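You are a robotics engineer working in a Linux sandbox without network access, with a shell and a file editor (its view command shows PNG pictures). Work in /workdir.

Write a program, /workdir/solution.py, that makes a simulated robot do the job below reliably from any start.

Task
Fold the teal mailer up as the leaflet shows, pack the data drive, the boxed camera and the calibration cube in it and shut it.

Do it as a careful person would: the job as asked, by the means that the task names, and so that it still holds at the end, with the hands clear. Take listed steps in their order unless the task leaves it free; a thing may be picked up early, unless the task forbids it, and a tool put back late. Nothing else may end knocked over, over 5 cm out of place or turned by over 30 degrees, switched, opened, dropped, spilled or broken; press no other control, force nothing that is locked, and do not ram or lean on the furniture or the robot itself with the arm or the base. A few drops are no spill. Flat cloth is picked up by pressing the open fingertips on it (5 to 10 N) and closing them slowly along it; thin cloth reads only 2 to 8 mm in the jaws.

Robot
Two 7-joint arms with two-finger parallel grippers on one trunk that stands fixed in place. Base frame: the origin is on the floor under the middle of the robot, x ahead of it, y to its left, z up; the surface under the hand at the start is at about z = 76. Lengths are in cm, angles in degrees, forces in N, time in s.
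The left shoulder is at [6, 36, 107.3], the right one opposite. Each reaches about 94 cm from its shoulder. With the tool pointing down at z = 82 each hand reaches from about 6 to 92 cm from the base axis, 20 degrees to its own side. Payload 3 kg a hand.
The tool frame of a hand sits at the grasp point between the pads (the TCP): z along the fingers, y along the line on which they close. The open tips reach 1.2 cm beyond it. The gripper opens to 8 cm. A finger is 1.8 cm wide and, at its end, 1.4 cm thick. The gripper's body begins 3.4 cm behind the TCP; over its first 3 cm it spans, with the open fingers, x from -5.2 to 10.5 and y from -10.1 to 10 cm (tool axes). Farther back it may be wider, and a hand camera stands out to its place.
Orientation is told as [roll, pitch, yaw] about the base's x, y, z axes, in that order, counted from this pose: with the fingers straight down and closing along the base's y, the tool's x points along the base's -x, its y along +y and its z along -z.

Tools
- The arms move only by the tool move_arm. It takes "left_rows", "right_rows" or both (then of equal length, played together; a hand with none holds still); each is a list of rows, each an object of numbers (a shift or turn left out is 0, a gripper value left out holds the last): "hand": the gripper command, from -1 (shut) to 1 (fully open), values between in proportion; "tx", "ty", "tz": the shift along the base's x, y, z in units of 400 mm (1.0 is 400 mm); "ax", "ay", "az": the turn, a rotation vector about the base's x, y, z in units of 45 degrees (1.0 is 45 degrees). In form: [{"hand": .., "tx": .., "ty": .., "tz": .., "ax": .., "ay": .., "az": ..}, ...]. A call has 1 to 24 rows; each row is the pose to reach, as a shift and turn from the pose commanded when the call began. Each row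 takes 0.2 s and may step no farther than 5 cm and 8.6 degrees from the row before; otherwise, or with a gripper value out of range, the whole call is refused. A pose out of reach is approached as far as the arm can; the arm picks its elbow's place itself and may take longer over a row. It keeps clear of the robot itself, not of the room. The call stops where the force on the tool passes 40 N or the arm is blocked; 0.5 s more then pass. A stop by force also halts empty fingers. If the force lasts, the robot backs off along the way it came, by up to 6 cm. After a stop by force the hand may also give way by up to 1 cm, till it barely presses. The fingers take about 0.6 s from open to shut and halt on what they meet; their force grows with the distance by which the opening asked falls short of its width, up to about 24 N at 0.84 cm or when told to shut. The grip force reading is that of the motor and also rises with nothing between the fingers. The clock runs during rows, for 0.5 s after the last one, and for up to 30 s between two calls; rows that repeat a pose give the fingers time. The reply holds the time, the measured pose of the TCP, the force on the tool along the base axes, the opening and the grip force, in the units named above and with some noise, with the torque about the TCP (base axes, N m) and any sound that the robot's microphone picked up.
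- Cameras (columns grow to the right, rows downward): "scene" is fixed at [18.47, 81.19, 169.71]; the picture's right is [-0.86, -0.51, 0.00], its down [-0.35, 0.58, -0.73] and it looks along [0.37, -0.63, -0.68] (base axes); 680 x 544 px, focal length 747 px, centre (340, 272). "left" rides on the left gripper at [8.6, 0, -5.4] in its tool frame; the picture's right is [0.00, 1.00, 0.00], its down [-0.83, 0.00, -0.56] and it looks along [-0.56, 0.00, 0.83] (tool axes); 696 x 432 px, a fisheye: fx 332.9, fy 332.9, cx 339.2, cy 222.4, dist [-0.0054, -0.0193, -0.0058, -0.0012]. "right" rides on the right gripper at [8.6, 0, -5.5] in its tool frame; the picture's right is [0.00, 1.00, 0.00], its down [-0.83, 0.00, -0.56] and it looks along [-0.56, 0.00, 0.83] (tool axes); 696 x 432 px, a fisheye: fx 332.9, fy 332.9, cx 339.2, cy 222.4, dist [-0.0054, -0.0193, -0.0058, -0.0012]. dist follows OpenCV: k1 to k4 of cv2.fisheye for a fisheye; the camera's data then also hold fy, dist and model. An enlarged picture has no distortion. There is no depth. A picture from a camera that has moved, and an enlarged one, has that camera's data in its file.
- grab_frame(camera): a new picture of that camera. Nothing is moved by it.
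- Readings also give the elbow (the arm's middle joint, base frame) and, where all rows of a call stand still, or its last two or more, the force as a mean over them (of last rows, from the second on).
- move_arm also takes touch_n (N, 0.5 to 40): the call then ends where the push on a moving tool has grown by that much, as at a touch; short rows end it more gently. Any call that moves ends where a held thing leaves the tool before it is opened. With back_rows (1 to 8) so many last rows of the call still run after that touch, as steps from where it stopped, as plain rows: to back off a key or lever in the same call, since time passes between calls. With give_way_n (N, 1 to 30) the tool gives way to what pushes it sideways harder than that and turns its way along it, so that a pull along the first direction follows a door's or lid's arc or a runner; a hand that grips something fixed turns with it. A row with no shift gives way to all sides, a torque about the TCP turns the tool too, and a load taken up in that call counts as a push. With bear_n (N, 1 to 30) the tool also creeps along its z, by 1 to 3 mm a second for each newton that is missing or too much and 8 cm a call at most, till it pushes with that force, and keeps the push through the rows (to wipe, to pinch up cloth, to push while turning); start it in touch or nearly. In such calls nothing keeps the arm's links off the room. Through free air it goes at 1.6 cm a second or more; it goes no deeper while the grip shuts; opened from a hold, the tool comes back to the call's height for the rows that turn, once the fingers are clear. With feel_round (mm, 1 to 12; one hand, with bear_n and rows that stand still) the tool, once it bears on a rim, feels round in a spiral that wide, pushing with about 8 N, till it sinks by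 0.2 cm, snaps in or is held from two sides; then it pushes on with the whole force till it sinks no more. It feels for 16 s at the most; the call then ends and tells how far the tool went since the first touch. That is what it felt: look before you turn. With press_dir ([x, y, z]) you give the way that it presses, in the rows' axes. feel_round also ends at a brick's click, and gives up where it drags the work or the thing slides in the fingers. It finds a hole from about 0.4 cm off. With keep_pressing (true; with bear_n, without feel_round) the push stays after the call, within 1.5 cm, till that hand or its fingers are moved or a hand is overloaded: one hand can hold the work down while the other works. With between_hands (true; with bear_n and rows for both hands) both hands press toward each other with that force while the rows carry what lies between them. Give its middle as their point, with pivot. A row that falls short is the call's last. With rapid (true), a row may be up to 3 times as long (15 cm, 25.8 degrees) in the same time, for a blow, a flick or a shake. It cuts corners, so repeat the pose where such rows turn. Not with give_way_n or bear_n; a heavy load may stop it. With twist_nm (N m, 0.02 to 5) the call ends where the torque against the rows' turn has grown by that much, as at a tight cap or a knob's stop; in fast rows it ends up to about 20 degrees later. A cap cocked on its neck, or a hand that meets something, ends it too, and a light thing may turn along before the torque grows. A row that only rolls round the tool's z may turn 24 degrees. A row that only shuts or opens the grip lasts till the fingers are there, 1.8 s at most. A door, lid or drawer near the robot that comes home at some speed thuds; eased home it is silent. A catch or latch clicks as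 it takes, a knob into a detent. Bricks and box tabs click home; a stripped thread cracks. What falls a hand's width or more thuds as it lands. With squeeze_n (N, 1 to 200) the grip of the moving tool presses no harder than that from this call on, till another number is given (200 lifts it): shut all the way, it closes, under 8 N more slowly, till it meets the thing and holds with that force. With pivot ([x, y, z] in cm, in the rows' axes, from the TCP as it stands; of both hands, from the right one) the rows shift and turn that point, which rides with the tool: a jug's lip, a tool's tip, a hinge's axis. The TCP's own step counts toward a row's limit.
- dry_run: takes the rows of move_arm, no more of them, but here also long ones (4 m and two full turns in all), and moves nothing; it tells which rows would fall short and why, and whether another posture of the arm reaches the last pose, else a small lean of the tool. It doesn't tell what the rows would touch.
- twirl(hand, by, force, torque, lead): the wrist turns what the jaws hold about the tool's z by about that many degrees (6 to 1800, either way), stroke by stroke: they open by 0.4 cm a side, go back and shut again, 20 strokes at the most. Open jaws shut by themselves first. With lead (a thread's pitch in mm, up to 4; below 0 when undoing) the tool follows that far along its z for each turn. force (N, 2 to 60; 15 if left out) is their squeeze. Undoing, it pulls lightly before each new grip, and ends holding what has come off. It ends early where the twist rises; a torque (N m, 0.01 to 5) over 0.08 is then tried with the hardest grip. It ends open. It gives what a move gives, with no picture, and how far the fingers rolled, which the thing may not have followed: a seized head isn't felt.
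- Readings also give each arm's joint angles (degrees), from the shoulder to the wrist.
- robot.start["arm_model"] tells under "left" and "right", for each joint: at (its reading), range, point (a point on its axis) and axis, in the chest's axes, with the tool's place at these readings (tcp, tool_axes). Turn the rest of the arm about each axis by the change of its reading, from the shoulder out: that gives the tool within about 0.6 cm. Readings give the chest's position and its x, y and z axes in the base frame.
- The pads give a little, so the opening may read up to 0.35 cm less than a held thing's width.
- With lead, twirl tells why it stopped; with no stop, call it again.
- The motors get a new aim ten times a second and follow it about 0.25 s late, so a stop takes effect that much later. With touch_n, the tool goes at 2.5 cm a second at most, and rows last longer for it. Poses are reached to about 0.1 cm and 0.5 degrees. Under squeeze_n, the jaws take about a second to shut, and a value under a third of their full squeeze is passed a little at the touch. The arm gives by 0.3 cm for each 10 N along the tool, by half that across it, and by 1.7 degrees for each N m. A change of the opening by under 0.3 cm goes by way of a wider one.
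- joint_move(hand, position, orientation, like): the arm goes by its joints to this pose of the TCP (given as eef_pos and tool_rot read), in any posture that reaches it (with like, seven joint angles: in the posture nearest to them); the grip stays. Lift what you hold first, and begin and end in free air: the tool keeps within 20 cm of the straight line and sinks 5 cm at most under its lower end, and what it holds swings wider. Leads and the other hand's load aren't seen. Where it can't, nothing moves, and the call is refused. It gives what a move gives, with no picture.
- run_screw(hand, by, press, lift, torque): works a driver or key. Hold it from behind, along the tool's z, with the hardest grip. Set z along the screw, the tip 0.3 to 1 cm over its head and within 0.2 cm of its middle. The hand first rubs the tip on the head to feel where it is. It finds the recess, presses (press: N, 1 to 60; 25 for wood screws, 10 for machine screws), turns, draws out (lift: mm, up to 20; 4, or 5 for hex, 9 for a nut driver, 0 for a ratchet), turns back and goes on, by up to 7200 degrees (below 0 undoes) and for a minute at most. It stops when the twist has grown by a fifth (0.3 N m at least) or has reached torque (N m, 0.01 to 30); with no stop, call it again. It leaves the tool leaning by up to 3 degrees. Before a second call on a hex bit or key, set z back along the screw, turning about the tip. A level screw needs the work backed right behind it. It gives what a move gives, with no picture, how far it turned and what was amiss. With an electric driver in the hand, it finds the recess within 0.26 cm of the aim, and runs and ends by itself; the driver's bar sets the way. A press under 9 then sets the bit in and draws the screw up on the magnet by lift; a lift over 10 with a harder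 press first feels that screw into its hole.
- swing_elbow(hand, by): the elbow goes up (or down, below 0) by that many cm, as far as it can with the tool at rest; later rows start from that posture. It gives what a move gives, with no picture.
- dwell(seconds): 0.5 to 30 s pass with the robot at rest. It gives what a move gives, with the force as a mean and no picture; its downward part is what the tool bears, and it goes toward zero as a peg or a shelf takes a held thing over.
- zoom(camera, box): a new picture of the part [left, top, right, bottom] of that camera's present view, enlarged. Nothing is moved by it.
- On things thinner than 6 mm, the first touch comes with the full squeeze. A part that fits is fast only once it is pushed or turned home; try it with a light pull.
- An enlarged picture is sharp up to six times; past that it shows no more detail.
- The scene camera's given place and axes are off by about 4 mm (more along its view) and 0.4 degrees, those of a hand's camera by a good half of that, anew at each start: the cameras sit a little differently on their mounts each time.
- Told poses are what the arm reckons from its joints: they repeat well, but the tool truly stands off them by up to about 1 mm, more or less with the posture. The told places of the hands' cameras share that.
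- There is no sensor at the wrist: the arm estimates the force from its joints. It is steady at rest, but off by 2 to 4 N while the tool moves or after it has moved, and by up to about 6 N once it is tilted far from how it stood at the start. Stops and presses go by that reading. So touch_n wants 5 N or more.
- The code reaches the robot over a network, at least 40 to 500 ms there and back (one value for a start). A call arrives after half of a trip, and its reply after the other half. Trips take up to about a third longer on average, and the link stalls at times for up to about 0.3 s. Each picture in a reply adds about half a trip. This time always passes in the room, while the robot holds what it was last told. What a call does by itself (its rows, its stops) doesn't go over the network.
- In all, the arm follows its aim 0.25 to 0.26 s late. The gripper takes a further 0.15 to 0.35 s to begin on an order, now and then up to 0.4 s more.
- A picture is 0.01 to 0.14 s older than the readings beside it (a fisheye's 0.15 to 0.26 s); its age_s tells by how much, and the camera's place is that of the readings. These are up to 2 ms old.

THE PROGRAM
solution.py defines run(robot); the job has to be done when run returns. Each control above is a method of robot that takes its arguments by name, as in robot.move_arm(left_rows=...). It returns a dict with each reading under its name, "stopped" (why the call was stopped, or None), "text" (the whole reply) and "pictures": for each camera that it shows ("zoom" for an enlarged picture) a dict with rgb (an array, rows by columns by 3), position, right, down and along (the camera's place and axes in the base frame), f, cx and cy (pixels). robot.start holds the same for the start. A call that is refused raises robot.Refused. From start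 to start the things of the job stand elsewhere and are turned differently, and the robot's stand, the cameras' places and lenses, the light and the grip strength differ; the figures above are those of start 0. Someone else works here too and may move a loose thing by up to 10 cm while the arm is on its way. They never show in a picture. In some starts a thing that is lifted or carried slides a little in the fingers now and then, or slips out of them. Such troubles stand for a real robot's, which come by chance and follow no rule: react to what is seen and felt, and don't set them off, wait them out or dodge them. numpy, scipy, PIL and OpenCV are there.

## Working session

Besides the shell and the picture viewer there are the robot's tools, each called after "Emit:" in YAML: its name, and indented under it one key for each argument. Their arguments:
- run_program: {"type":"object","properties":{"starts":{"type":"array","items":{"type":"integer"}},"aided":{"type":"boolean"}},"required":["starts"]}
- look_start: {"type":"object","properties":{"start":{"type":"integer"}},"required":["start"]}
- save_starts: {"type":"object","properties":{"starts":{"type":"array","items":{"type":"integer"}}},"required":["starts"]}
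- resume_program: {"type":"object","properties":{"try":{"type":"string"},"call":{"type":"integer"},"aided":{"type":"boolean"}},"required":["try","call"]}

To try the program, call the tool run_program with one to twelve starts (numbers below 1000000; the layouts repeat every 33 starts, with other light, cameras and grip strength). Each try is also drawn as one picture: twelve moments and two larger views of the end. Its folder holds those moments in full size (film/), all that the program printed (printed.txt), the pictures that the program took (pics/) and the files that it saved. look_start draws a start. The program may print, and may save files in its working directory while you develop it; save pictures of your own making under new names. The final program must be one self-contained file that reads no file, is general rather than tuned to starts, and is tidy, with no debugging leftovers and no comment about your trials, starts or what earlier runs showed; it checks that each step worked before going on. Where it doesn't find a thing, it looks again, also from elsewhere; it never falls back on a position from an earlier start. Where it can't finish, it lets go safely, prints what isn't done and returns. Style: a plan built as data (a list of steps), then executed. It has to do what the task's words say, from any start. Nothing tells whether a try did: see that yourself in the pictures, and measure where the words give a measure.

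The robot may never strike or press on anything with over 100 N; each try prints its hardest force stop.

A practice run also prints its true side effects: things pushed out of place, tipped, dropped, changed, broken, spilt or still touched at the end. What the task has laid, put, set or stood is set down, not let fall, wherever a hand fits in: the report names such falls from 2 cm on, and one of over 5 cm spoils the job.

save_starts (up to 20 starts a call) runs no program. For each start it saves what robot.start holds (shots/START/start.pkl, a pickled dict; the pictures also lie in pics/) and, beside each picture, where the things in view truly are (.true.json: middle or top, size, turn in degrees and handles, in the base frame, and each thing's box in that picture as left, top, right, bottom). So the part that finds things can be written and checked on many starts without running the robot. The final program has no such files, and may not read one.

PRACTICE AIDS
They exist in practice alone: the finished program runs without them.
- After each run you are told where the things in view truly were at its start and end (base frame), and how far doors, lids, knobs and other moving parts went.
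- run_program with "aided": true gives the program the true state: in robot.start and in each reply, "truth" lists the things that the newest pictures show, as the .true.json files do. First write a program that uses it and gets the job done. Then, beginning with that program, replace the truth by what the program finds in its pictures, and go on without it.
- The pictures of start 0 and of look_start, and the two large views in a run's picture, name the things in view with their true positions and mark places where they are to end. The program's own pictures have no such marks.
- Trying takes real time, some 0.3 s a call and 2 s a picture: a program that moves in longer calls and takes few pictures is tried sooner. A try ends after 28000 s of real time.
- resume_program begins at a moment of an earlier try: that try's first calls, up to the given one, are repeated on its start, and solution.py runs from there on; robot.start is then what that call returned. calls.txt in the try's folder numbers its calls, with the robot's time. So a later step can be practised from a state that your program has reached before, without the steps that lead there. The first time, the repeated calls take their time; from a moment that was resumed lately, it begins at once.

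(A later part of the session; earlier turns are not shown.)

```bash
cd /workdir/dev; sed -n 1,420p p4_job.py
```

```text
# ---------------------------------------------------------------- the work

class Bench:
    """What is known of the mailer, and moves given in its axes."""

    def __init__(self, robot):
        self.arms = Arms(robot)
        self.eyes = Eyes(robot, self.arms)
        self.frame, self.bend = None, dict.fromkeys(CREASES, 0.0)
        self.map = self.place = self.holder = None
        self.attempt = 0
        self.resting, self.views, self.things, self.clicks_before = set(), [], {}, {}

    def world(self, stops):
        return [(self.frame @ stop[0], stop[1]) if isinstance(stop, tuple) else self.frame @ stop for stop in stops]

    def go(self, side, *stops, **options):
        self.go_both({side: stops}, **options)

    def go_both(self, paths, **options):
        self.resting -= set(paths)
        self.arms.move_both({side: self.world(stops) for side, stops in paths.items()}, **options)

    def at(self, side):
        return inv(self.frame) @ self.arms.aim[side]

    def prepare(self, side, *stops, beside=()):
        self.arms.prepare(side, self.world(stops), self.world(beside))

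    def touch_down(self, side, depth, force=8.0, step=0.3):
        require(self.arms.touch(side, shift(0, 0, -depth) @ self.arms.aim[side], force, step),
                "the hand did not meet the card")

    def pinch(self, side):
        require(0.1 < self.arms.jaws(side, 0) < 0.6, "the jaws did not close on the card")

    def vantage(self, side, target, attitude, height):
        """A pose within reach, in the base frame, from which the hand's camera sees the target."""
        sight = attitude[:3, :3] @ (-sin(22), 0, cos(22))
        pose, link = put(attitude, target + sight * height / sight[2], LENS), self.arms.links[side]
        while link.spare(pose) < 3:
            pose = shift(*unit(link.shoulder - pose[:3, 3])[:2], 0) @ pose
        return pose

    def lookout(self, side):
        """The pose, high beside the mailer, from which a hand looks at it and sets out."""
        attitude = rz(heading(self.frame)) @ along_u(side, 8)
        return inv(self.frame) @ self.vantage(side, apply(self.frame, (3, 0, 6)), attitude, 36)

    def aside(self, side):
        pose = put(along_u(side, 10), (-2, side * 27, 22))
        return shift(max(0, 48 - (self.frame @ pose)[0, 3]), 0, 0) @ pose

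    def rest(self, *sides):
        paths = {side: [(self.lookout(side), OPEN)] * 3 for side in sides if side not in self.resting}
        if paths:
            self.go_both(paths)
        self.resting |= set(sides)

    def look(self, *creases):
        """Measures the mailer's place and these creases with the free hands' cameras."""
        for _ in range(3):
            sides = [side for side in NAME if side != self.holder]
            self.rest(*sides)
            views = self.views = [self.eyes.grab(side) for side in sides]
            state = self.eyes.measure(views, self.frame, self.bend, creases)
            if state:
                self.frame, self.bend = state
                return
            if self.holder:
                self.unhold()
            else:
                self.frame = self.eyes.search(views + [self.eyes.grab()], self.bend, *ANYWHERE)
                self.resting.clear()
        raise Trouble("the mailer was not recognised")

    def survey(self):
        """Finds the blank, calibrates the hands' cameras on it and maps the table."""
        self.frame = self.eyes.search([self.eyes.grab(side) for side in (LEFT, RIGHT, None)], {}, *ANYWHERE)
        views = []
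        for side in NAME:
            front = self.vantage(side, apply(self.frame, (6, 0, 0)), rz(heading(self.frame) / 2) @ DOWN, 44)
            self.go(-side, self.aside(-side))
            self.go(side, *[(inv(self.frame) @ front, OPEN)] * 3)
            views.append(self.eyes.grab(side))
            self.rest(side)
        self.rest(*NAME)
        views += [self.eyes.grab(side) for side in NAME]
        self.frame = self.eyes.calibrate(views, self.eyes.search(views, {}, *ANYWHERE))
        require(min(self.eyes.support([view], self.frame, {}) for view in views) > 0.7, "the blank was not found")
        self.map = TableMap(views, self.frame)

    def glance(self, side):
        """Just before a touch: makes sure that the mailer is still where it was seen."""
        self.go(side, *[self.at(side)] * 2)
        require(self.eyes.confirms(self.eyes.grab(side), self.frame, self.bend), "the mailer has been moved")

    def press(self, side, attitude, u, v, force, beside=()):
        """Holds the flat card down on the table."""
        spot = put(attitude, (u, v, CARD + HALF_PAD * abs(attitude[2, 0]) + 0.8))
        over = shift(0, side * 2, 12) @ spot
        self.prepare(side, over, spot, beside=beside)
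        self.go(side, (over, OPEN))
        self.glance(side)
        self.go(side, spot)
        self.touch_down(side, 2.0)
        self.holder = side
        self.arms.bear(side, force)

    def hold(self, side):
        """Has this hand hold the blank down by the flat side wall on its side."""
        if self.holder != side:
            if self.holder:
                self.unhold()
                self.look()
            others = [put(along_v(-side, 20), (u, side, 9)) for u in (-3, 3)]
            self.press(side, along_u(side, 8), 0, side * 18.2, 20, others)

    def unhold(self):
        if self.holder:
            side, self.holder = self.holder, None
            self.arms.rise(side, 8)
            self.go(side, self.aside(side))
            self.rest(side)

    def let_go(self):
        """Opens both hands and takes them back and up, from wherever they are."""
        arms, holder, self.holder = self.arms, self.holder, None
        for side in sorted(set(NAME) - self.resting, key=lambda side: side == holder):
            arms.aim[side] = arms.pose(side)
            if arms.aim[side][2, 3] < TABLE + 28:
                arms.play({side: [(arms.aim[side], min(OPEN, max(arms.gap[side], arms.width(side) + 1.5)))]})
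                arms.play({side: [arms.aim[side] @ shift(0, 0, -7)]}, step=2)
                arms.play({side: [shift(0, 0, max(0, TABLE + 30 - arms.aim[side][2, 3])) @ arms.aim[side]]})


class Folding(Bench):
    """From the flat blank to the open box."""

    def find_edge(self, side, spot):
        """Creeps along the table up to the front wall's cut edge; tells how far and how high the finger then is."""
        def lowest():
            corners = [(x, y, TIP) for x in (-HALF_PAD, HALF_PAD) for y in (-FINGER, FINGER)]
            return apply(inv(self.frame) @ self.arms.pose(side), corners)[:, 2].min()

        self.go(side, spot(3, 0.8))
        self.touch_down(side, 1.5, 6, 0.15)
        floor = lowest() - CARD
        height, pushes = floor + 0.09, []
        self.go(side, spot(3, 1.2), spot(-0.7, 1.2), spot(-0.7, height + 0.3), step=2)
        for depth in np.arange(-0.5, 1.5, 0.2):
            self.go(side, *[spot(depth, height)] * 3)
            pushes.append(-self.arms.force(side) @ self.frame[:3, 0])
            if pushes[-1] - pushes[0] > 4:
                return depth + (7 - pushes[-1] + pushes[0]) / 14, height
            height += 0.4 * (0.08 - lowest() + floor)
        raise Trouble("the finger did not meet the blank's edge")

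    def tip_base(self):
        """With the lid held down, tips the base up by the front wall, which breaks both their creases."""
        far = self.frame @ put(along_u(RIGHT, 20), (14.2, -4.5, 0.6))
        s = LEFT if self.arms.links[RIGHT].spare(far) > 2 else RIGHT
        lean, v, radius, top = 15 if s == LEFT else 22, s * 2.8, 11.43 + HINGE_U, 66
        hinge, attitude = vec(HINGE_U, 0, CARD / 2), along_u(s, lean)

        def spot(depth, height):
            return put(attitude, (-11.43 + depth - FINGER, v, height + HALF_PAD * sin(lean)))

        def hook(angle, gap=OPEN):
            edge = apply(turn((0, 1, 0), angle, hinge), (-11.43, v, 0))
            return put(along_u(s, lean, -24), edge, (0, -s * gap / 2, TIP - 2.2))

        def carry(base, front):
            return (turn((0, 1, 0), base, hinge) @ turn((0, 1, 0), front, vec(-HINGE_U, 0, CARD / 2))
                    @ turn((0, 1, 0), -top, hinge) @ hook(top, CARD))

        self.place = self.map.best_place(self.frame, BLANK)
        self.press(-s, along_u(-s, 20), 14.2, -s * 4.5, 24, [hook(45), hook(top)])
        self.prepare(s, spot(3, 6), spot(0, 0), spot(8, 15), hook(12), hook(40), hook(top),
                     carry(top - 20, 28), carry(20, 63), carry(0, 90))
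        first = 12
        if self.bend["back"] < 8:
            self.go(s, (spot(3, 6), 0.0))
            depth, height = self.find_edge(s, spot)

            def arc(angle, reach=radius):
                reach -= CARD * sin(angle)
                return spot(depth + radius - reach * cos(angle), height + reach * sin(angle))

            self.go(s, arc(0), arc(0), *[arc(angle) for angle in sweep(0, 60, 3.5)])
            self.go(s, arc(59, radius + 1.5), step=1)
        else:
            first = min(12, self.bend["back"] - 2)
        self.go(s, (shift(-3, 0, 4) @ hook(45), OPEN), shift(-2.5, 0, 4) @ hook(first),
                shift(-2, 0, 0) @ hook(first), hook(first), step=2)
        self.go(s, *[hook(angle) for angle in sweep(first, top, 4)], *[hook(top)] * 2,
                *[(hook(top, gap), gap) for gap in sweep(OPEN, 1.0, 0.5)], (hook(top, CARD), 0.0))
        self.pinch(s)
        self.arms.wait(8)
        self.go(s, *[carry(base, (top - base) * 1.4) for base in sweep(top, top - 20, 3)])
        self.holder = None
        self.arms.rise(-s, 3)
        self.go(-s, put(along_u(-s, 20), (14, -s * 18, 12)), self.aside(-s))
        self.go(s, *[carry(base, 90 - base * 62 / (top - 20)) for base in sweep(top - 20, 0, 3)])
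        self.bend["back"] = 29
        self.drag(s, 48)

    def drag(self, side, set_angle):
        """Slides the mailer to the work place by its pinched front wall, and lets that spring back to its set."""
        grip, springy = self.at(side), set_angle < 70
        self.go(side, shift(0, 0, 0.3) @ grip)
        self.frame, self.bend["front"] = self.place, 89
        self.go_both({side: [shift(0, 0, 0.3) @ grip], -side: [self.aside(-side)]}, step=1.0, swing=2.5)
        self.go(side, grip)
        if springy:
            self.hold(-side)
        self.arms.jaws(side, OPEN if springy else 4)
        self.bend["front"] = set_angle
        self.arms.rise(side, 8)
        self.go(side, self.aside(side))

    def astray(self):
        off = inv(self.place) @ self.frame
        return np.linalg.norm(off[:2, 3]) > 3.5 or abs(heading(off)) > 7

    def handy(self):
        """Whether the folded box stands at the best place for packing."""
        self.place = self.map.best_place(self.frame, BOX)
        return not self.astray()

    def fetch(self):
        """Takes the mailer by its front wall and brings it to the work place."""
        self.unhold()
        s = max(NAME, key=lambda side: min(self.arms.links[side].spare(frame @ put(along_u(side), (-5.7, 0, 3)))
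                                           for frame in (self.frame, self.place)))
        upright = put(along_u(s, 10), (-HINGE_U - 0.1, s * 2.8, 3.3))

        def grip(angle):
            return turn((0, 1, 0), angle - 90, vec(-HINGE_U, 0, CARD / 2)) @ upright

        first = max(60, self.bend["front"])
        over = grip(first) @ shift(0, 0, -9)
        way = [self.aside(s), (over, 4.0 if first > 60 else 6.0)]
        self.go(-s, self.aside(-s))
        self.prepare(s, *way, upright, inv(self.frame) @ self.place @ upright)
        self.go(s, *way)
        self.glance(s)
        self.go(s, grip(first))
        self.pinch(s)
        self.go(s, *[grip(angle) for angle in sweep(first, 90, 5)])
        self.drag(s, self.bend["front"])

    @staticmethod
    def behind(side, end, reach, v, angle, tilt=0.0, inset=1.9):
        """Open jaws along u whose trailing finger bears from outside on the front (end -1) or back (end 1) wall."""
        r, drop = (reach, 1.9) if angle < 90 else (reach - inset, 0.0)
        point = (end * (HINGE_U + r * cos(angle) + 0.15 * sin(angle)), v,
                 0.15 + r * sin(angle) - 0.15 * cos(angle) - drop)
        return put(along_u(side, 8, tilt), point, (0, end * side * OPEN / 2, TIP))

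    def front_wall(self):
        """Folds the front wall far over, so that it springs back to upright."""
        def at(angle):
            return self.behind(LEFT, -1, WALL, -3.5, angle,
                               inset=WALL - np.interp(angle, (90, 120, 160), (4.3, 5.2, 3.2)))

        self.hold(RIGHT)
        first = max(28, self.bend["front"] - 15)
        way = [put(along_u(LEFT, 8), (-8, 8, 18)), shift(0, 0, 7) @ at(first)]
        stroke = [at(first)] + [at(angle) for angle in (*sweep(first, 126, 6), *sweep(126, 159, 4))]
        self.prepare(LEFT, *way, *stroke[::4])
        self.go(LEFT, *way)
        self.go(LEFT, *stroke, step=3)
        self.arms.wait(8)
        self.go(LEFT, *[at(angle) for angle in sweep(159, 70, 8)], shift(0, 0, 6) @ at(70), way[0])
        self.bend["front"] = 85

    def back_wall(self):
        """Swings the lid over the base and presses the back wall down, so that it springs back to upright."""
        reach = 21.85

        def at(angle, inset=1.9):
            v, tilt = np.interp(angle, (35, 90), (3, -1)), np.interp(angle, (112, 142, 160), (0, 38, 20))
            return self.behind(LEFT, 1, reach, v, angle, tilt, inset)

        self.hold(RIGHT)
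        first = max(12, self.bend["back"] + 0.74 * self.bend["lid"] - 8)
        over = shift(0, 0, 7) @ at(first)
        way = [shift(0, 0, max(0, 22 - over[2, 3])) @ over, over]
        stroke = [at(angle) for angle in (first, *sweep(first, 142, 4))]
        stroke += [at(142, inset) for inset in sweep(1.9, reach - 4.4, 1.2)]
        stroke += [at(angle, reach - 4.4) for angle in sweep(142, 156, 2)]
        back = stroke[-21:][::-1] + [at(angle) for angle in sweep(142, 78, 4)]
        self.prepare(LEFT, *way, *stroke[::3])
        self.go(LEFT, *way)
        self.go(LEFT, *stroke, step=3)
        self.arms.wait(8)
        self.go(LEFT, *back, shift(0, 0, 7) @ at(78))
        self.bend.update({"back": 88, ("back ear", LEFT): -14, ("back ear", RIGHT): -14})

    def ear(self, s, wall):
        """Swings a wall's ear far inward, so that it springs back to square."""
        end, name = 1 if wall == "back" else -1, (wall + " ear", s)
        self.hold(-s)
        hinge = apply(unfold({wall: min(90, self.bend[wall] + 3)})[wall],
                      (end * (HINGE_U + (3.3 if end > 0 else 1)), s * EAR_V, CARD / 2)) * (1, 1, 0)

        def at(angle):
            out, normal = vec(-end * sin(angle), s * cos(angle), 0), vec(end * cos(angle), s * sin(angle), 0)
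            if end > 0:
                attitude = rz(s * min(angle, 90)) @ along_u(s, np.interp(angle, (0, 90, 150), (18, 20, 22)))
                point = hinge + np.interp(angle, (90, 125), (3.0, 4.3)) * out + 0.15 * normal + (0, 0, 3.0)
                return put(attitude, point, (-HALF_PAD, s * OPEN / 2, TIP))
            point = hinge + np.interp(angle, (0, 80, 100, 130), (3.6, 4.6, 3.4, 4.3)) * out + 0.15 * normal
            corner = np.interp(angle, (80, 100), (-HALF_PAD, HALF_PAD))
            return put(along_v(s, 18), point + (0, 0, 1.6), (corner, -s * FINGER, TIP))

        first = min(self.bend[name], 50) - (16 if end > 0 else 28)
        way = [self.aside(s), (shift(0, s * 3, 7) @ at(first), OPEN if end > 0 else 0.0)]
        stroke = [shift(0, s * 3, 0) @ at(first)] + [at(angle) for angle in (first, *sweep(first, 160, 6))]
        self.prepare(s, *way, *stroke[::3])
        self.go(s, *way)
        self.go(s, *stroke, step=3)
        self.arms.wait(5)
        self.go(s, *[at(angle) for angle in sweep(160, 110, 10)], shift(-max(end, 0), 0, 7) @ at(110),
                put(along_v(s), (-4, s * 16, 14)), self.aside(s))
        self.bend[name] = 90

    def right_back_wall(self):
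        """Brings the back wall upright again; folding its ears has leant it outward."""
        def at(angle):
            return self.behind(LEFT, 1, 21.85, 1.0, angle + 0.74 * self.bend["lid"])

        self.hold(RIGHT)
        first, farthest = self.bend["back"] - 9, 98 + 4 * self.attempt
        stops = [shift(0, 0, 8) @ at(first), at(first)]
        stops += [at(angle) for angle in (*sweep(first, farthest, 4), *sweep(farthest, 80, 4))]
        stops += [shift(0, 0, 7) @ at(80)]
        self.prepare(LEFT, *stops)
        self.go(LEFT, *stops)
        self.bend["back"] = 88

    def side_wall(self, s):
        """Rolls the box to get under a side wall, folds that up and over the ears, and pushes its tabs home."""
        if self.holder:
            self.unhold()
            self.look()
        grip = put(along_u(-s, 10, -1.5), (-HINGE_U - 0.1, -s * 6.4, 3.3))
        gap, roll, attitude = 5.2, 20, along_v(s, 0, -5)

        def rolled(angle):
            return turn((s, 0, 0), angle, vec(0, -s * (HINGE_V + 0.15), 0))

        def up(angle, tip=0.0):
            lean = np.interp(angle + tip, (20, 50, 80), (25, 20, 0))
            lag = np.interp(angle + tip, (20, 60, 76), (1.0, 1.1, 1.9))
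            edge = (0, s * (HINGE_V + 12 * cos(angle) + 0.15 * sin(angle)), 0.15 + 12 * sin(angle))
            return put(along_v(s, lean, -5), apply(rolled(tip), edge), (0, -s * (gap / 2 + FINGER), TIP - lag))

        def over(angle):
            r = np.interp(angle, (0, 70, 90), (4.3, 5.2, 6.0))
            point = (0, s * (HINGE_V - r * sin(angle) + 0.15 * cos(angle)), 5.95 + r * cos(angle) + 0.15 * sin(angle))
            return put(attitude, point, (0, -s * (gap / 2 + FINGER), TIP))

        def down(angle):
            r = np.interp(angle, (0, 45, 65, 90), (3.95, 4.3, 4.6, 3.2))
            v = 8.66 - r * cos(angle) - 0.15 * sin(angle)
            opening = 9.48 + 0.3 * cos(angle) - v
            point = (0, s * v, 5.95 - r * sin(angle) + 0.15 * cos(angle))
            return put(attitude, point, (0, -s * opening / 2, TIP)), opening

        def astride(angle, lean=40, opening=OPEN):
            point = (0, s * (HINGE_V + 4.3 * cos(angle) + 0.15 * sin(angle)), 0.15 + 4.3 * sin(angle))
            return put(along_v(s, lean, -5), point, (0, s * opening / 2, TIP)), opening

        wait = put(along_v(s, 20), (0, s * 28, 14))
        self.clicks_before.setdefault(s, self.arms.clicks)
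        self.prepare(-s, self.aside(-s), shift(0, 0, 9) @ grip, grip, rolled(roll) @ grip)
        self.go_both({-s: [self.aside(-s), (shift(0, 0, 9) @ grip, 4.0)], s: [self.aside(s)]})
        self.glance(-s)
        self.go(-s, grip)
        self.pinch(-s)
        self.prepare(s, wait, up(0, roll), up(55), up(90), over(45), over(90), down(90))
        self.go(s, (wait, gap))
        if self.doubled(s):
            self.go(s, (shift(0, 0, 6) @ down(90)[0], 2.5), down(90)[0])
        elif self.bend["outer", s] > 35 and self.attempt:
            first = self.bend["outer", s] - 10
            self.go(s, (astride(first)[0] @ shift(0, 0, -7), OPEN), *map(astride, (first, *sweep(first, 90, 4))))
            self.go(s, *[astride(90, 40, opening) for opening in sweep(OPEN, 4.8, 0.5)],
                    *[astride(90, lean, 4.8) for lean in sweep(40, 0, 5)], *map(down, sweep(20, 90, 4)))
        else:
            self.go(-s, *[rolled(angle) @ grip for angle in sweep(0, roll, 4)])
            self.go(s, shift(0, s * 2, -0.5) @ up(0, roll), shift(0, s * 0.5, 0) @ up(0, roll), step=2)
            parts = sweep(0, 1, 0.06)
            self.go_both({s: [up(55 * k, roll * (1 - k)) for k in parts],
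                          -s: [rolled(roll * (1 - k)) @ grip for k in parts]})
            self.go(s, *[up(angle) for angle in sweep(55, 90, 5)])
            self.go(s, *[over(angle) for angle in sweep(0, 90, 6)])
            self.go(s, *[down(angle) for angle in sweep(0, 90, 4)])
        self.latch(s)
        self.arms.jaws(-s, 4)
        self.arms.rise(-s, 8)
        self.go_both({side: [self.aside(side)] for side in NAME})
        self.bend = bent_to(self.bend, ("outer", s), 90)
        self.bend.update({"front": 88, "back": 86, ("front ear", s): 90, ("back ear", s): 90})

    def latch(self, side):
        """Squeezes the double wall and strokes it downward till its tabs click into the base."""
        pinched = self.at(side)
        for _ in range(3):
            self.go(side, pinched)
            self.arms.jaws(side, 0)
            self.arms.jaws(side, 0.85)
            self.go(side, shift(0, 0, 2.9 - pinched[2, 3]) @ pinched, step=0.2)
            self.arms.play({side: [self.arms.aim[side]] * 8}, bear_n=20)
            self.arms.jaws(side, 3)
            self.arms.rise(side, 2)
```

```bash
cd /workdir/dev; sed -n 420,700p p4_job.py; cat p5_plan.py
```

```text
            self.arms.rise(side, 2)
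            if self.clicked(side):
                break
        self.go(side, shift(0, 0, 5) @ pinched)

    def clicked(self, side):
        return self.arms.clicks >= self.clicks_before.get(side, math.inf) + 2

    def doubled(self, side):
        """Whether this side wall was last seen upright, with its inner half down."""
        return self.bend["outer", side] > 82


class Packing(Folding):
    """From the tray into the box."""

    def find(self, item):
        """Looks for an item where it was last seen, and then from other places."""
        near = [self.things[item][:2, 3]] if item in self.things else []
        for x, y in near + [(60, -22), (50, -30), (72, -12), (52, 4)]:
            self.resting.discard(RIGHT)
            self.arms.move(RIGHT, *[(self.vantage(RIGHT, vec(x, y, TABLE), DOWN, 36), OPEN)] * 3)
            pose = self.eyes.find(self.eyes.grab(RIGHT), item, (x + 3, y), 24)
            if pose is not None:
                self.things[item] = pose
                return pose
        raise Trouble("the %s was not found" % item.name)

    def way_to_grip(self, item, pose):
        """The turn of the item's axes and the tilt of the tool with which both it and its place are in reach."""
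        def cost(choice):
            grip = self.grip_on(item, choice[1])
            ends = pose @ rz(choice[0]) @ grip, self.frame @ shift(*item.route[-1]) @ grip
            spare = min(self.arms.links[RIGHT].spare(end) for end in ends)
            return 40 * max(0, 1.5 - spare) + 5 * choice[1] + abs(wrap(heading(pose) + choice[0] - 10))

        return min(((spin, tilt) for spin in range(0, 360, 90 if item is CUBE else 180) for tilt in (0, 6, 12, 18)),
                   key=cost)

    @staticmethod
    def grip_on(item, tilt):
        """The tool's pose in the axes of the item, whose origin is the middle of its underside."""
        return put(along_v(RIGHT, 0, -tilt), (-item.behind, 0, item.size[2] - item.depth))

    def holds(self, item):
        return abs(self.arms.width(RIGHT) - item.size[1]) < 0.45

    def pick(self, item):
        """Grips the item; tells the tool's pose in the item's axes, and how its top looks from there."""
        arms, pose = self.arms, self.find(item)
        for attempt in range(4):
            spin, tilt = self.way_to_grip(item, pose)
            grip = self.grip_on(item, tilt)
            over = shift(0, 0, 9) @ pose @ rz(spin) @ grip
            if attempt == 0:
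                arms.move(RIGHT, shift(0, 0, 14) @ over)
                arms.prepare(RIGHT, [over, shift(0, 0, -9) @ over, self.frame @ shift(-3, -17, 7) @ grip,
                                     self.frame @ shift(0, 0, 7) @ grip, self.frame @ grip])
            arms.move(RIGHT, *[(over, OPEN)] * 3)
            last, pose = pose, self.eyes.find(self.eyes.grab(RIGHT), item, pose[:2, 3], 11)
            require(pose is not None, "the %s is no longer where it was" % item.name)
            spin += round(wrap(heading(last) - heading(pose)) / 180) * 180
            self.things[item] = pose
            if np.linalg.norm((pose - last)[:3, 3]) < 1.5:
                break
        goal = pose @ rz(spin) @ grip
        arms.move(RIGHT, (shift(0, 0, 3.2) @ goal, item.size[1] + 1.6))
        require(not arms.touch(RIGHT, goal, 9, 0.5), "a finger met something beside the " + item.name)
        arms.jaws(RIGHT, 0)
        view, pose = self.eyes.grab(RIGHT), arms.pose(RIGHT) @ inv(grip)
        require(self.holds(item) and self.eyes.gripped(view, item, pose @ rz(-spin)),
                "the jaws did not close on the middle of the " + item.name)
        return grip, self.eyes.learn(view, item, pose)

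    def seat(self, item, grip, face):
        """The tool's pose in the item's axes, as the hand's camera now shows it."""
        self.go(RIGHT, *[self.at(RIGHT)] * 2)
        view, tool = self.eyes.grab(RIGHT), self.arms.pose(RIGHT)
        pose = self.eyes.held(view, face, tool @ inv(grip))
        require(pose is not None and self.holds(item), "the %s has slid too far in the jaws" % item.name)
        return inv(pose) @ tool

    def pack(self, item):
        self.unhold()
        self.go(LEFT, self.aside(LEFT))
        grip, face = self.pick(item)
        picked, (u, v, _), low, high = self.at(RIGHT), item.route[0], 4.1, 7.2
        wide, lifted = min(-25.5, picked[1, 3]), shift(0, 0, 3.7) @ picked
        way = [picked, lifted, shift(0, wide - picked[1, 3], 0) @ lifted]
        way += [shift(-3, across, low) @ grip for across in (wide, -17)]
        try:
            self.go(RIGHT, lifted, step=2)
            self.go(RIGHT, *way[2:], step=3)
            grip = self.seat(item, grip, face)
            way += [shift(-3, -14, high) @ grip, shift(-2, v, high) @ grip]
            self.go(RIGHT, *way[-2:], step=3)
            self.glance(LEFT)
            for aside in (0, 0.4, -0.4):
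                grip = self.seat(item, grip, face)
                route = [shift(aside, 0, 0) @ self.above_walls(shift(*point) @ grip)
                         for point in ((u, v, high), *item.route)]
                self.go(RIGHT, route[0])
                if not self.arms.touch(RIGHT, self.frame @ route[1], 10, 0.5):
                    break
                self.go(RIGHT, route[0], step=2)
            else:
                raise Trouble("the %s does not go into the box" % item.name)
        except Trouble:
            self.put_back(item, way)
            raise
        self.go(RIGHT, *route[1:], step=1)
        self.arms.jaws(RIGHT, item.size[1] + 0.6)
        self.things[item] = self.frame @ shift(*item.route[-1])
        self.go(RIGHT, shift(0, 0, 6) @ route[-1], shift(-3, 0, 8) @ route[-1], step=2)
        self.go(RIGHT, shift(-8, -4, 22) @ grip)

    @staticmethod
    def above_walls(pose):
        """This pose of the tool, raised if the gripper's body would be down on the walls."""
        return shift(0, 0, max(0, 1.85 + abs(pose[2, 0]) * 2 - apply(pose, (0, 0, TIP))[2])) @ pose

    def put_back(self, item, way):
        """Takes the item back the way that it came and sets it down, if it is still in the jaws."""
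        self.arms.aim[RIGHT] = self.arms.pose(RIGHT)
        if self.holds(item):
            reached = np.argmin([np.linalg.norm((stop - self.at(RIGHT))[:3, 3]) for stop in way[1:]]) + 1
            self.go(RIGHT, *way[reached:0:-1], step=3)
            self.arms.touch(RIGHT, self.frame @ way[0], 8, 0.5)
        self.things[item] = self.arms.pose(RIGHT)

    def packed(self, item):
        """Whether the last look showed the item in the box."""
        poses = (self.eyes.find(view, item, self.frame[:2, 3], 8) for view in self.views)
        return any(pose is not None and (abs(apply(inv(self.frame), pose[:3, 3])[:2]) < (4.5, 7.5)).all()
                   for pose in poses)


class Job(Packing):
    """From the packed box to the shut one."""

    def lid_axes(self, lid):
        """Origin in the middle of the lid's crease, w along the lid, u out of its back."""
        back = self.bend["back"]
        return shift(*apply(unfold({"back": back})["back"], (LID_U, 0, CARD / 2))) @ ry(90 - back - lid)

    def tuck_axes(self, lid, tuck):
        return self.lid_axes(lid) @ shift(0, 0, TUCK_U - LID_U) @ ry(-tuck)

    def tuck_grip(self, side):
        """The pose, in the tuck's axes, that pinches it as near to its middle as the arm reaches."""
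        tuck = self.frame @ self.tuck_axes(self.bend["lid"], self.bend["tuck"])
        for lean, v in ((15, 0), (15, 2.5), (20, 4), (27, 5)):
            grip = put(along_u(side, lean), (0, side * v, 2.4))
            if self.arms.links[side].spare(tuck @ grip) > 2.5:
                break
        return grip

    def wing(self, s):
        """With the other hand holding the lid by its tuck, folds a wing far inward."""
        self.unhold()
        lid = self.lid_axes(self.bend["lid"])
        grip = self.tuck_axes(self.bend["lid"], self.bend["tuck"]) @ self.tuck_grip(-s)

        def at(angle):
            r = np.interp(angle, (0, 80, 100, 125), (3.4, 3.8, 3.2, 3.7))
            ahead = r * sin(angle) - 0.15 * cos(angle)
            gap = min(4.5, ahead + 0.15 + np.interp(angle, (110, 140), (2.0, 0.0))) if angle > 100 else 4.5
            y = np.interp(angle, (82, 98), (gap / 2 + FINGER, gap / 2))
            point = (-ahead, s * (WING_V + r * cos(angle) + 0.15 * sin(angle)), 6.3)
            return lid @ put(along_u(s, 70), point, (-HALF_PAD, -s * y, TIP)), gap

        first = min(self.bend["wing", s], 60) - 20
        start, stroke = at(first)[0], [at(angle) for angle in sweep(first, 158, 6)]
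        way = [self.aside(s), (put(along_u(s, 40), (6, s * 22, 17)), 4.5), shift(0, s * 6, 0) @ start]
        self.go(s, self.aside(s))
        self.prepare(-s, grip @ shift(0, 0, -7), grip)
        self.go(-s, (grip @ shift(0, 0, -7), 4.0))
        self.glance(-s)
        self.go(-s, grip)
        self.pinch(-s)
        self.prepare(s, *way, *stroke[::4])
        self.go(s, *way)
        self.go(s, start, step=2)
        self.go(s, *stroke)
        self.arms.wait(3)
        self.go(s, *[at(angle) for angle in sweep(158, 100, 7)], shift(0, s * 7, 1) @ at(100)[0],
                put(along_u(s, 40), (4, s * 23, 18)), self.aside(s))
        self.arms.jaws(-s, 4)
        self.go(-s, grip @ shift(0, 0, -7))
        self.bend["wing", s] = 91

    def hold_box(self, s):
        """Has this hand bear down on the side wall on its side."""
        if self.holder != s:
            self.unhold()
            spot = put(along_u(s, 40), (0, s * 9.5, 6.15))
            way = [self.aside(s), (shift(0, s * 6, 6) @ spot, 7.0)]
            self.prepare(s, *way, spot)
            self.go(s, *way)
            self.glance(s)
            self.go(s, shift(0, 0, 0.9) @ spot)
            self.touch_down(s, 2.1)
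            self.holder = s
            self.arms.bear(s, 22)

    def tuck(self):
        """Bends the tuck, so that a finger can later turn it under the lid."""
        s = RIGHT
        self.hold_box(-s)
        lid, tuck, grip = self.bend["lid"], self.bend["tuck"], self.tuck_grip(s)

        def at(k):
            return self.tuck_axes(lid - k * lid, tuck + k * (78 - tuck)) @ grip

        away, stroke = shift(0, 0, -5), [at(k) for k in sweep(0, 1, 0.05)]
        self.prepare(s, at(0) @ away, at(0), *stroke[3::4])
        self.go(s, (at(0) @ away, 4.0))
        self.go(s, at(0), step=2)
        self.pinch(s)
        self.go(s, *stroke)
        self.arms.wait(4)
        self.go(s, *[at(k) for k in sweep(1, 0.5, 0.05)])
        self.arms.jaws(s, 4)
        self.go(s, at(0.5) @ away, step=2)
        self.bend["tuck"] = 39

    def shut(self):
        """One finger lowers the lid while the other turns the tuck in behind the front wall."""
        s = RIGHT if self.arms.links[RIGHT].spare(self.frame @ put(along_u(RIGHT), (5, 0, 24))) > 1.5 else LEFT
        self.hold_box(-s)
        gap, attitude = 5.15, along_u(s, 0, -9)

        def lid(angle):
            return shift(5.55, 0, 5.96) @ ry(-angle)

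        def on_tuck(angle, bent, r=3.5):
            outer = FINGER * np.interp(angle + bent, (90, 108), (1, 0))
            point = apply(lid(angle) @ shift(0, 0, TUCK_U - LID_U) @ ry(-bent), (0.15, 0, r + outer * 0.6))
            return put(attitude, point, (0, -s * (gap / 2 + outer), TIP))

        def on_both(angle, bent):
            return min((on_tuck(angle, bent, r) for r in np.arange(1, 4.6, 0.02)),
                       key=lambda pose: abs(apply(inv(lid(angle)) @ pose, (0, s * gap / 2, TIP))[0] - 0.15))

        def on_lid(angle):
            return put(attitude, apply(lid(angle), (0.15, 0, 6.0)), (0, s * 3.5, TIP)), 7.0

        def through(pose, *states):
            return [pose(*(a + k * (b - a))) for a, b in zip(np.array(states), np.array(states[1:]))
                    for k in sweep(0, 1, 4 / max(4, abs(b - a).max()))]

        angle, bent = self.bend["back"] + self.bend["lid"] - 90, self.bend["tuck"]
        first = on_tuck(angle - 8, bent)
        strokes = [through(on_tuck, (angle - 8, bent), (angle + 2, bent), (30, bent + 16), (50, bent + 20), (55, 80)),
                   through(on_both, (55, 85), (55, 112), (62, 112), (72, 104)),
                   [on_lid(72)] * 3 + [on_lid(angle) for angle in sweep(72, 93, 2)]]
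        self.prepare(s, shift(0, 0, 5) @ first, first, *sum(strokes, [])[::4])
        self.go(s, (shift(0, 0, 5) @ first, gap), first)
        for stroke in strokes:
            self.go(s, *stroke)
        self.arms.wait(3)
        self.arms.rise(s, 8)
        self.go(s, self.aside(s))
        self.unhold()
        self.bend.update(back=91, lid=91, tuck=88)


# ---------------------------------------------------------------- the plan

Step = namedtuple("Step", "text act creases done")
TRIES = 4


def make_plan(job):
    def bent(name, least, most=180):
        return lambda: least <= job.bend[name] <= most

    def do(action, *arguments):
        return lambda: action(*arguments)

    walls = ["front", "back"]
    plan = [
        Step("find the blank", job.survey, None, lambda: job.map is not None),
        Step("break the creases of the front and back walls", job.tip_base, walls, bent("front", 20)),
        Step("stand the front wall up", job.front_wall, ["front"], bent("front", 80)),
        Step("stand the back wall up", job.back_wall, ["back"], bent("back", 78)),
    ]
    plan += [Step("fold the %s %s ear in" % (NAME[s], wall), do(job.ear, s, wall), [wall, (wall + " ear", s)],
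                  bent((wall + " ear", s), 75)) for s in (RIGHT, LEFT) for wall in ("back", "front")]
    plan += [Step("bring the back wall upright", job.right_back_wall, ["back"], bent("back", 84))]
    plan += [Step("fold the %s side wall over and lock it" % NAME[s], do(job.side_wall, s), [("outer", s)],
                  lambda s=s: job.clicked(s) and job.doubled(s)) for s in (LEFT, RIGHT)]
    plan += [Step("set the box handy for packing", job.fetch, [], job.handy)]
    plan += [Step("pack the " + item.name, do(job.pack, item), [], do(job.packed, item)) for item in (DRIVE, CAMERA, CUBE)]
    plan += [Step("fold the %s wing in" % NAME[s], do(job.wing, s), [("wing", s)], bent(("wing", s), 75))
             for s in (LEFT, RIGHT)]
    plan += [Step("bend the tuck", job.tuck, ["tuck"], bent("tuck", 28)),
             Step("shut the lid with the tuck inside", job.shut, ["lid", "tuck"], bent("lid", 86))]
    return plan


def carry_out(job, step, refused):
    """Does a step, and does it again from a new look till its check holds."""
    for job.attempt in range(TRIES):
        if step.done():
            return True
        try:
            if job.place is not None and job.bend["front"] > 20 and job.astray():
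                job.fetch()
            else:
                step.act()
        except (Trouble, refused) as trouble:
            print("%s: %s" % (step.text, trouble))
            job.let_go()
        if step.creases is not None:
            job.look(*step.creases)
    return step.done()


def run(robot):
    job = Job(robot)
    plan = make_plan(job)
    for number, step in enumerate(plan):
        try:
            if carry_out(job, step, robot.Refused):
                continue
        except (Trouble, robot.Refused) as trouble:
            print("%s: %s" % (step.text, trouble))
        job.let_go()
        print("Not done: " + "; ".join(left.text for left in plan[number:]))
        return
    print("The mailer is folded, packed and shut.")
```

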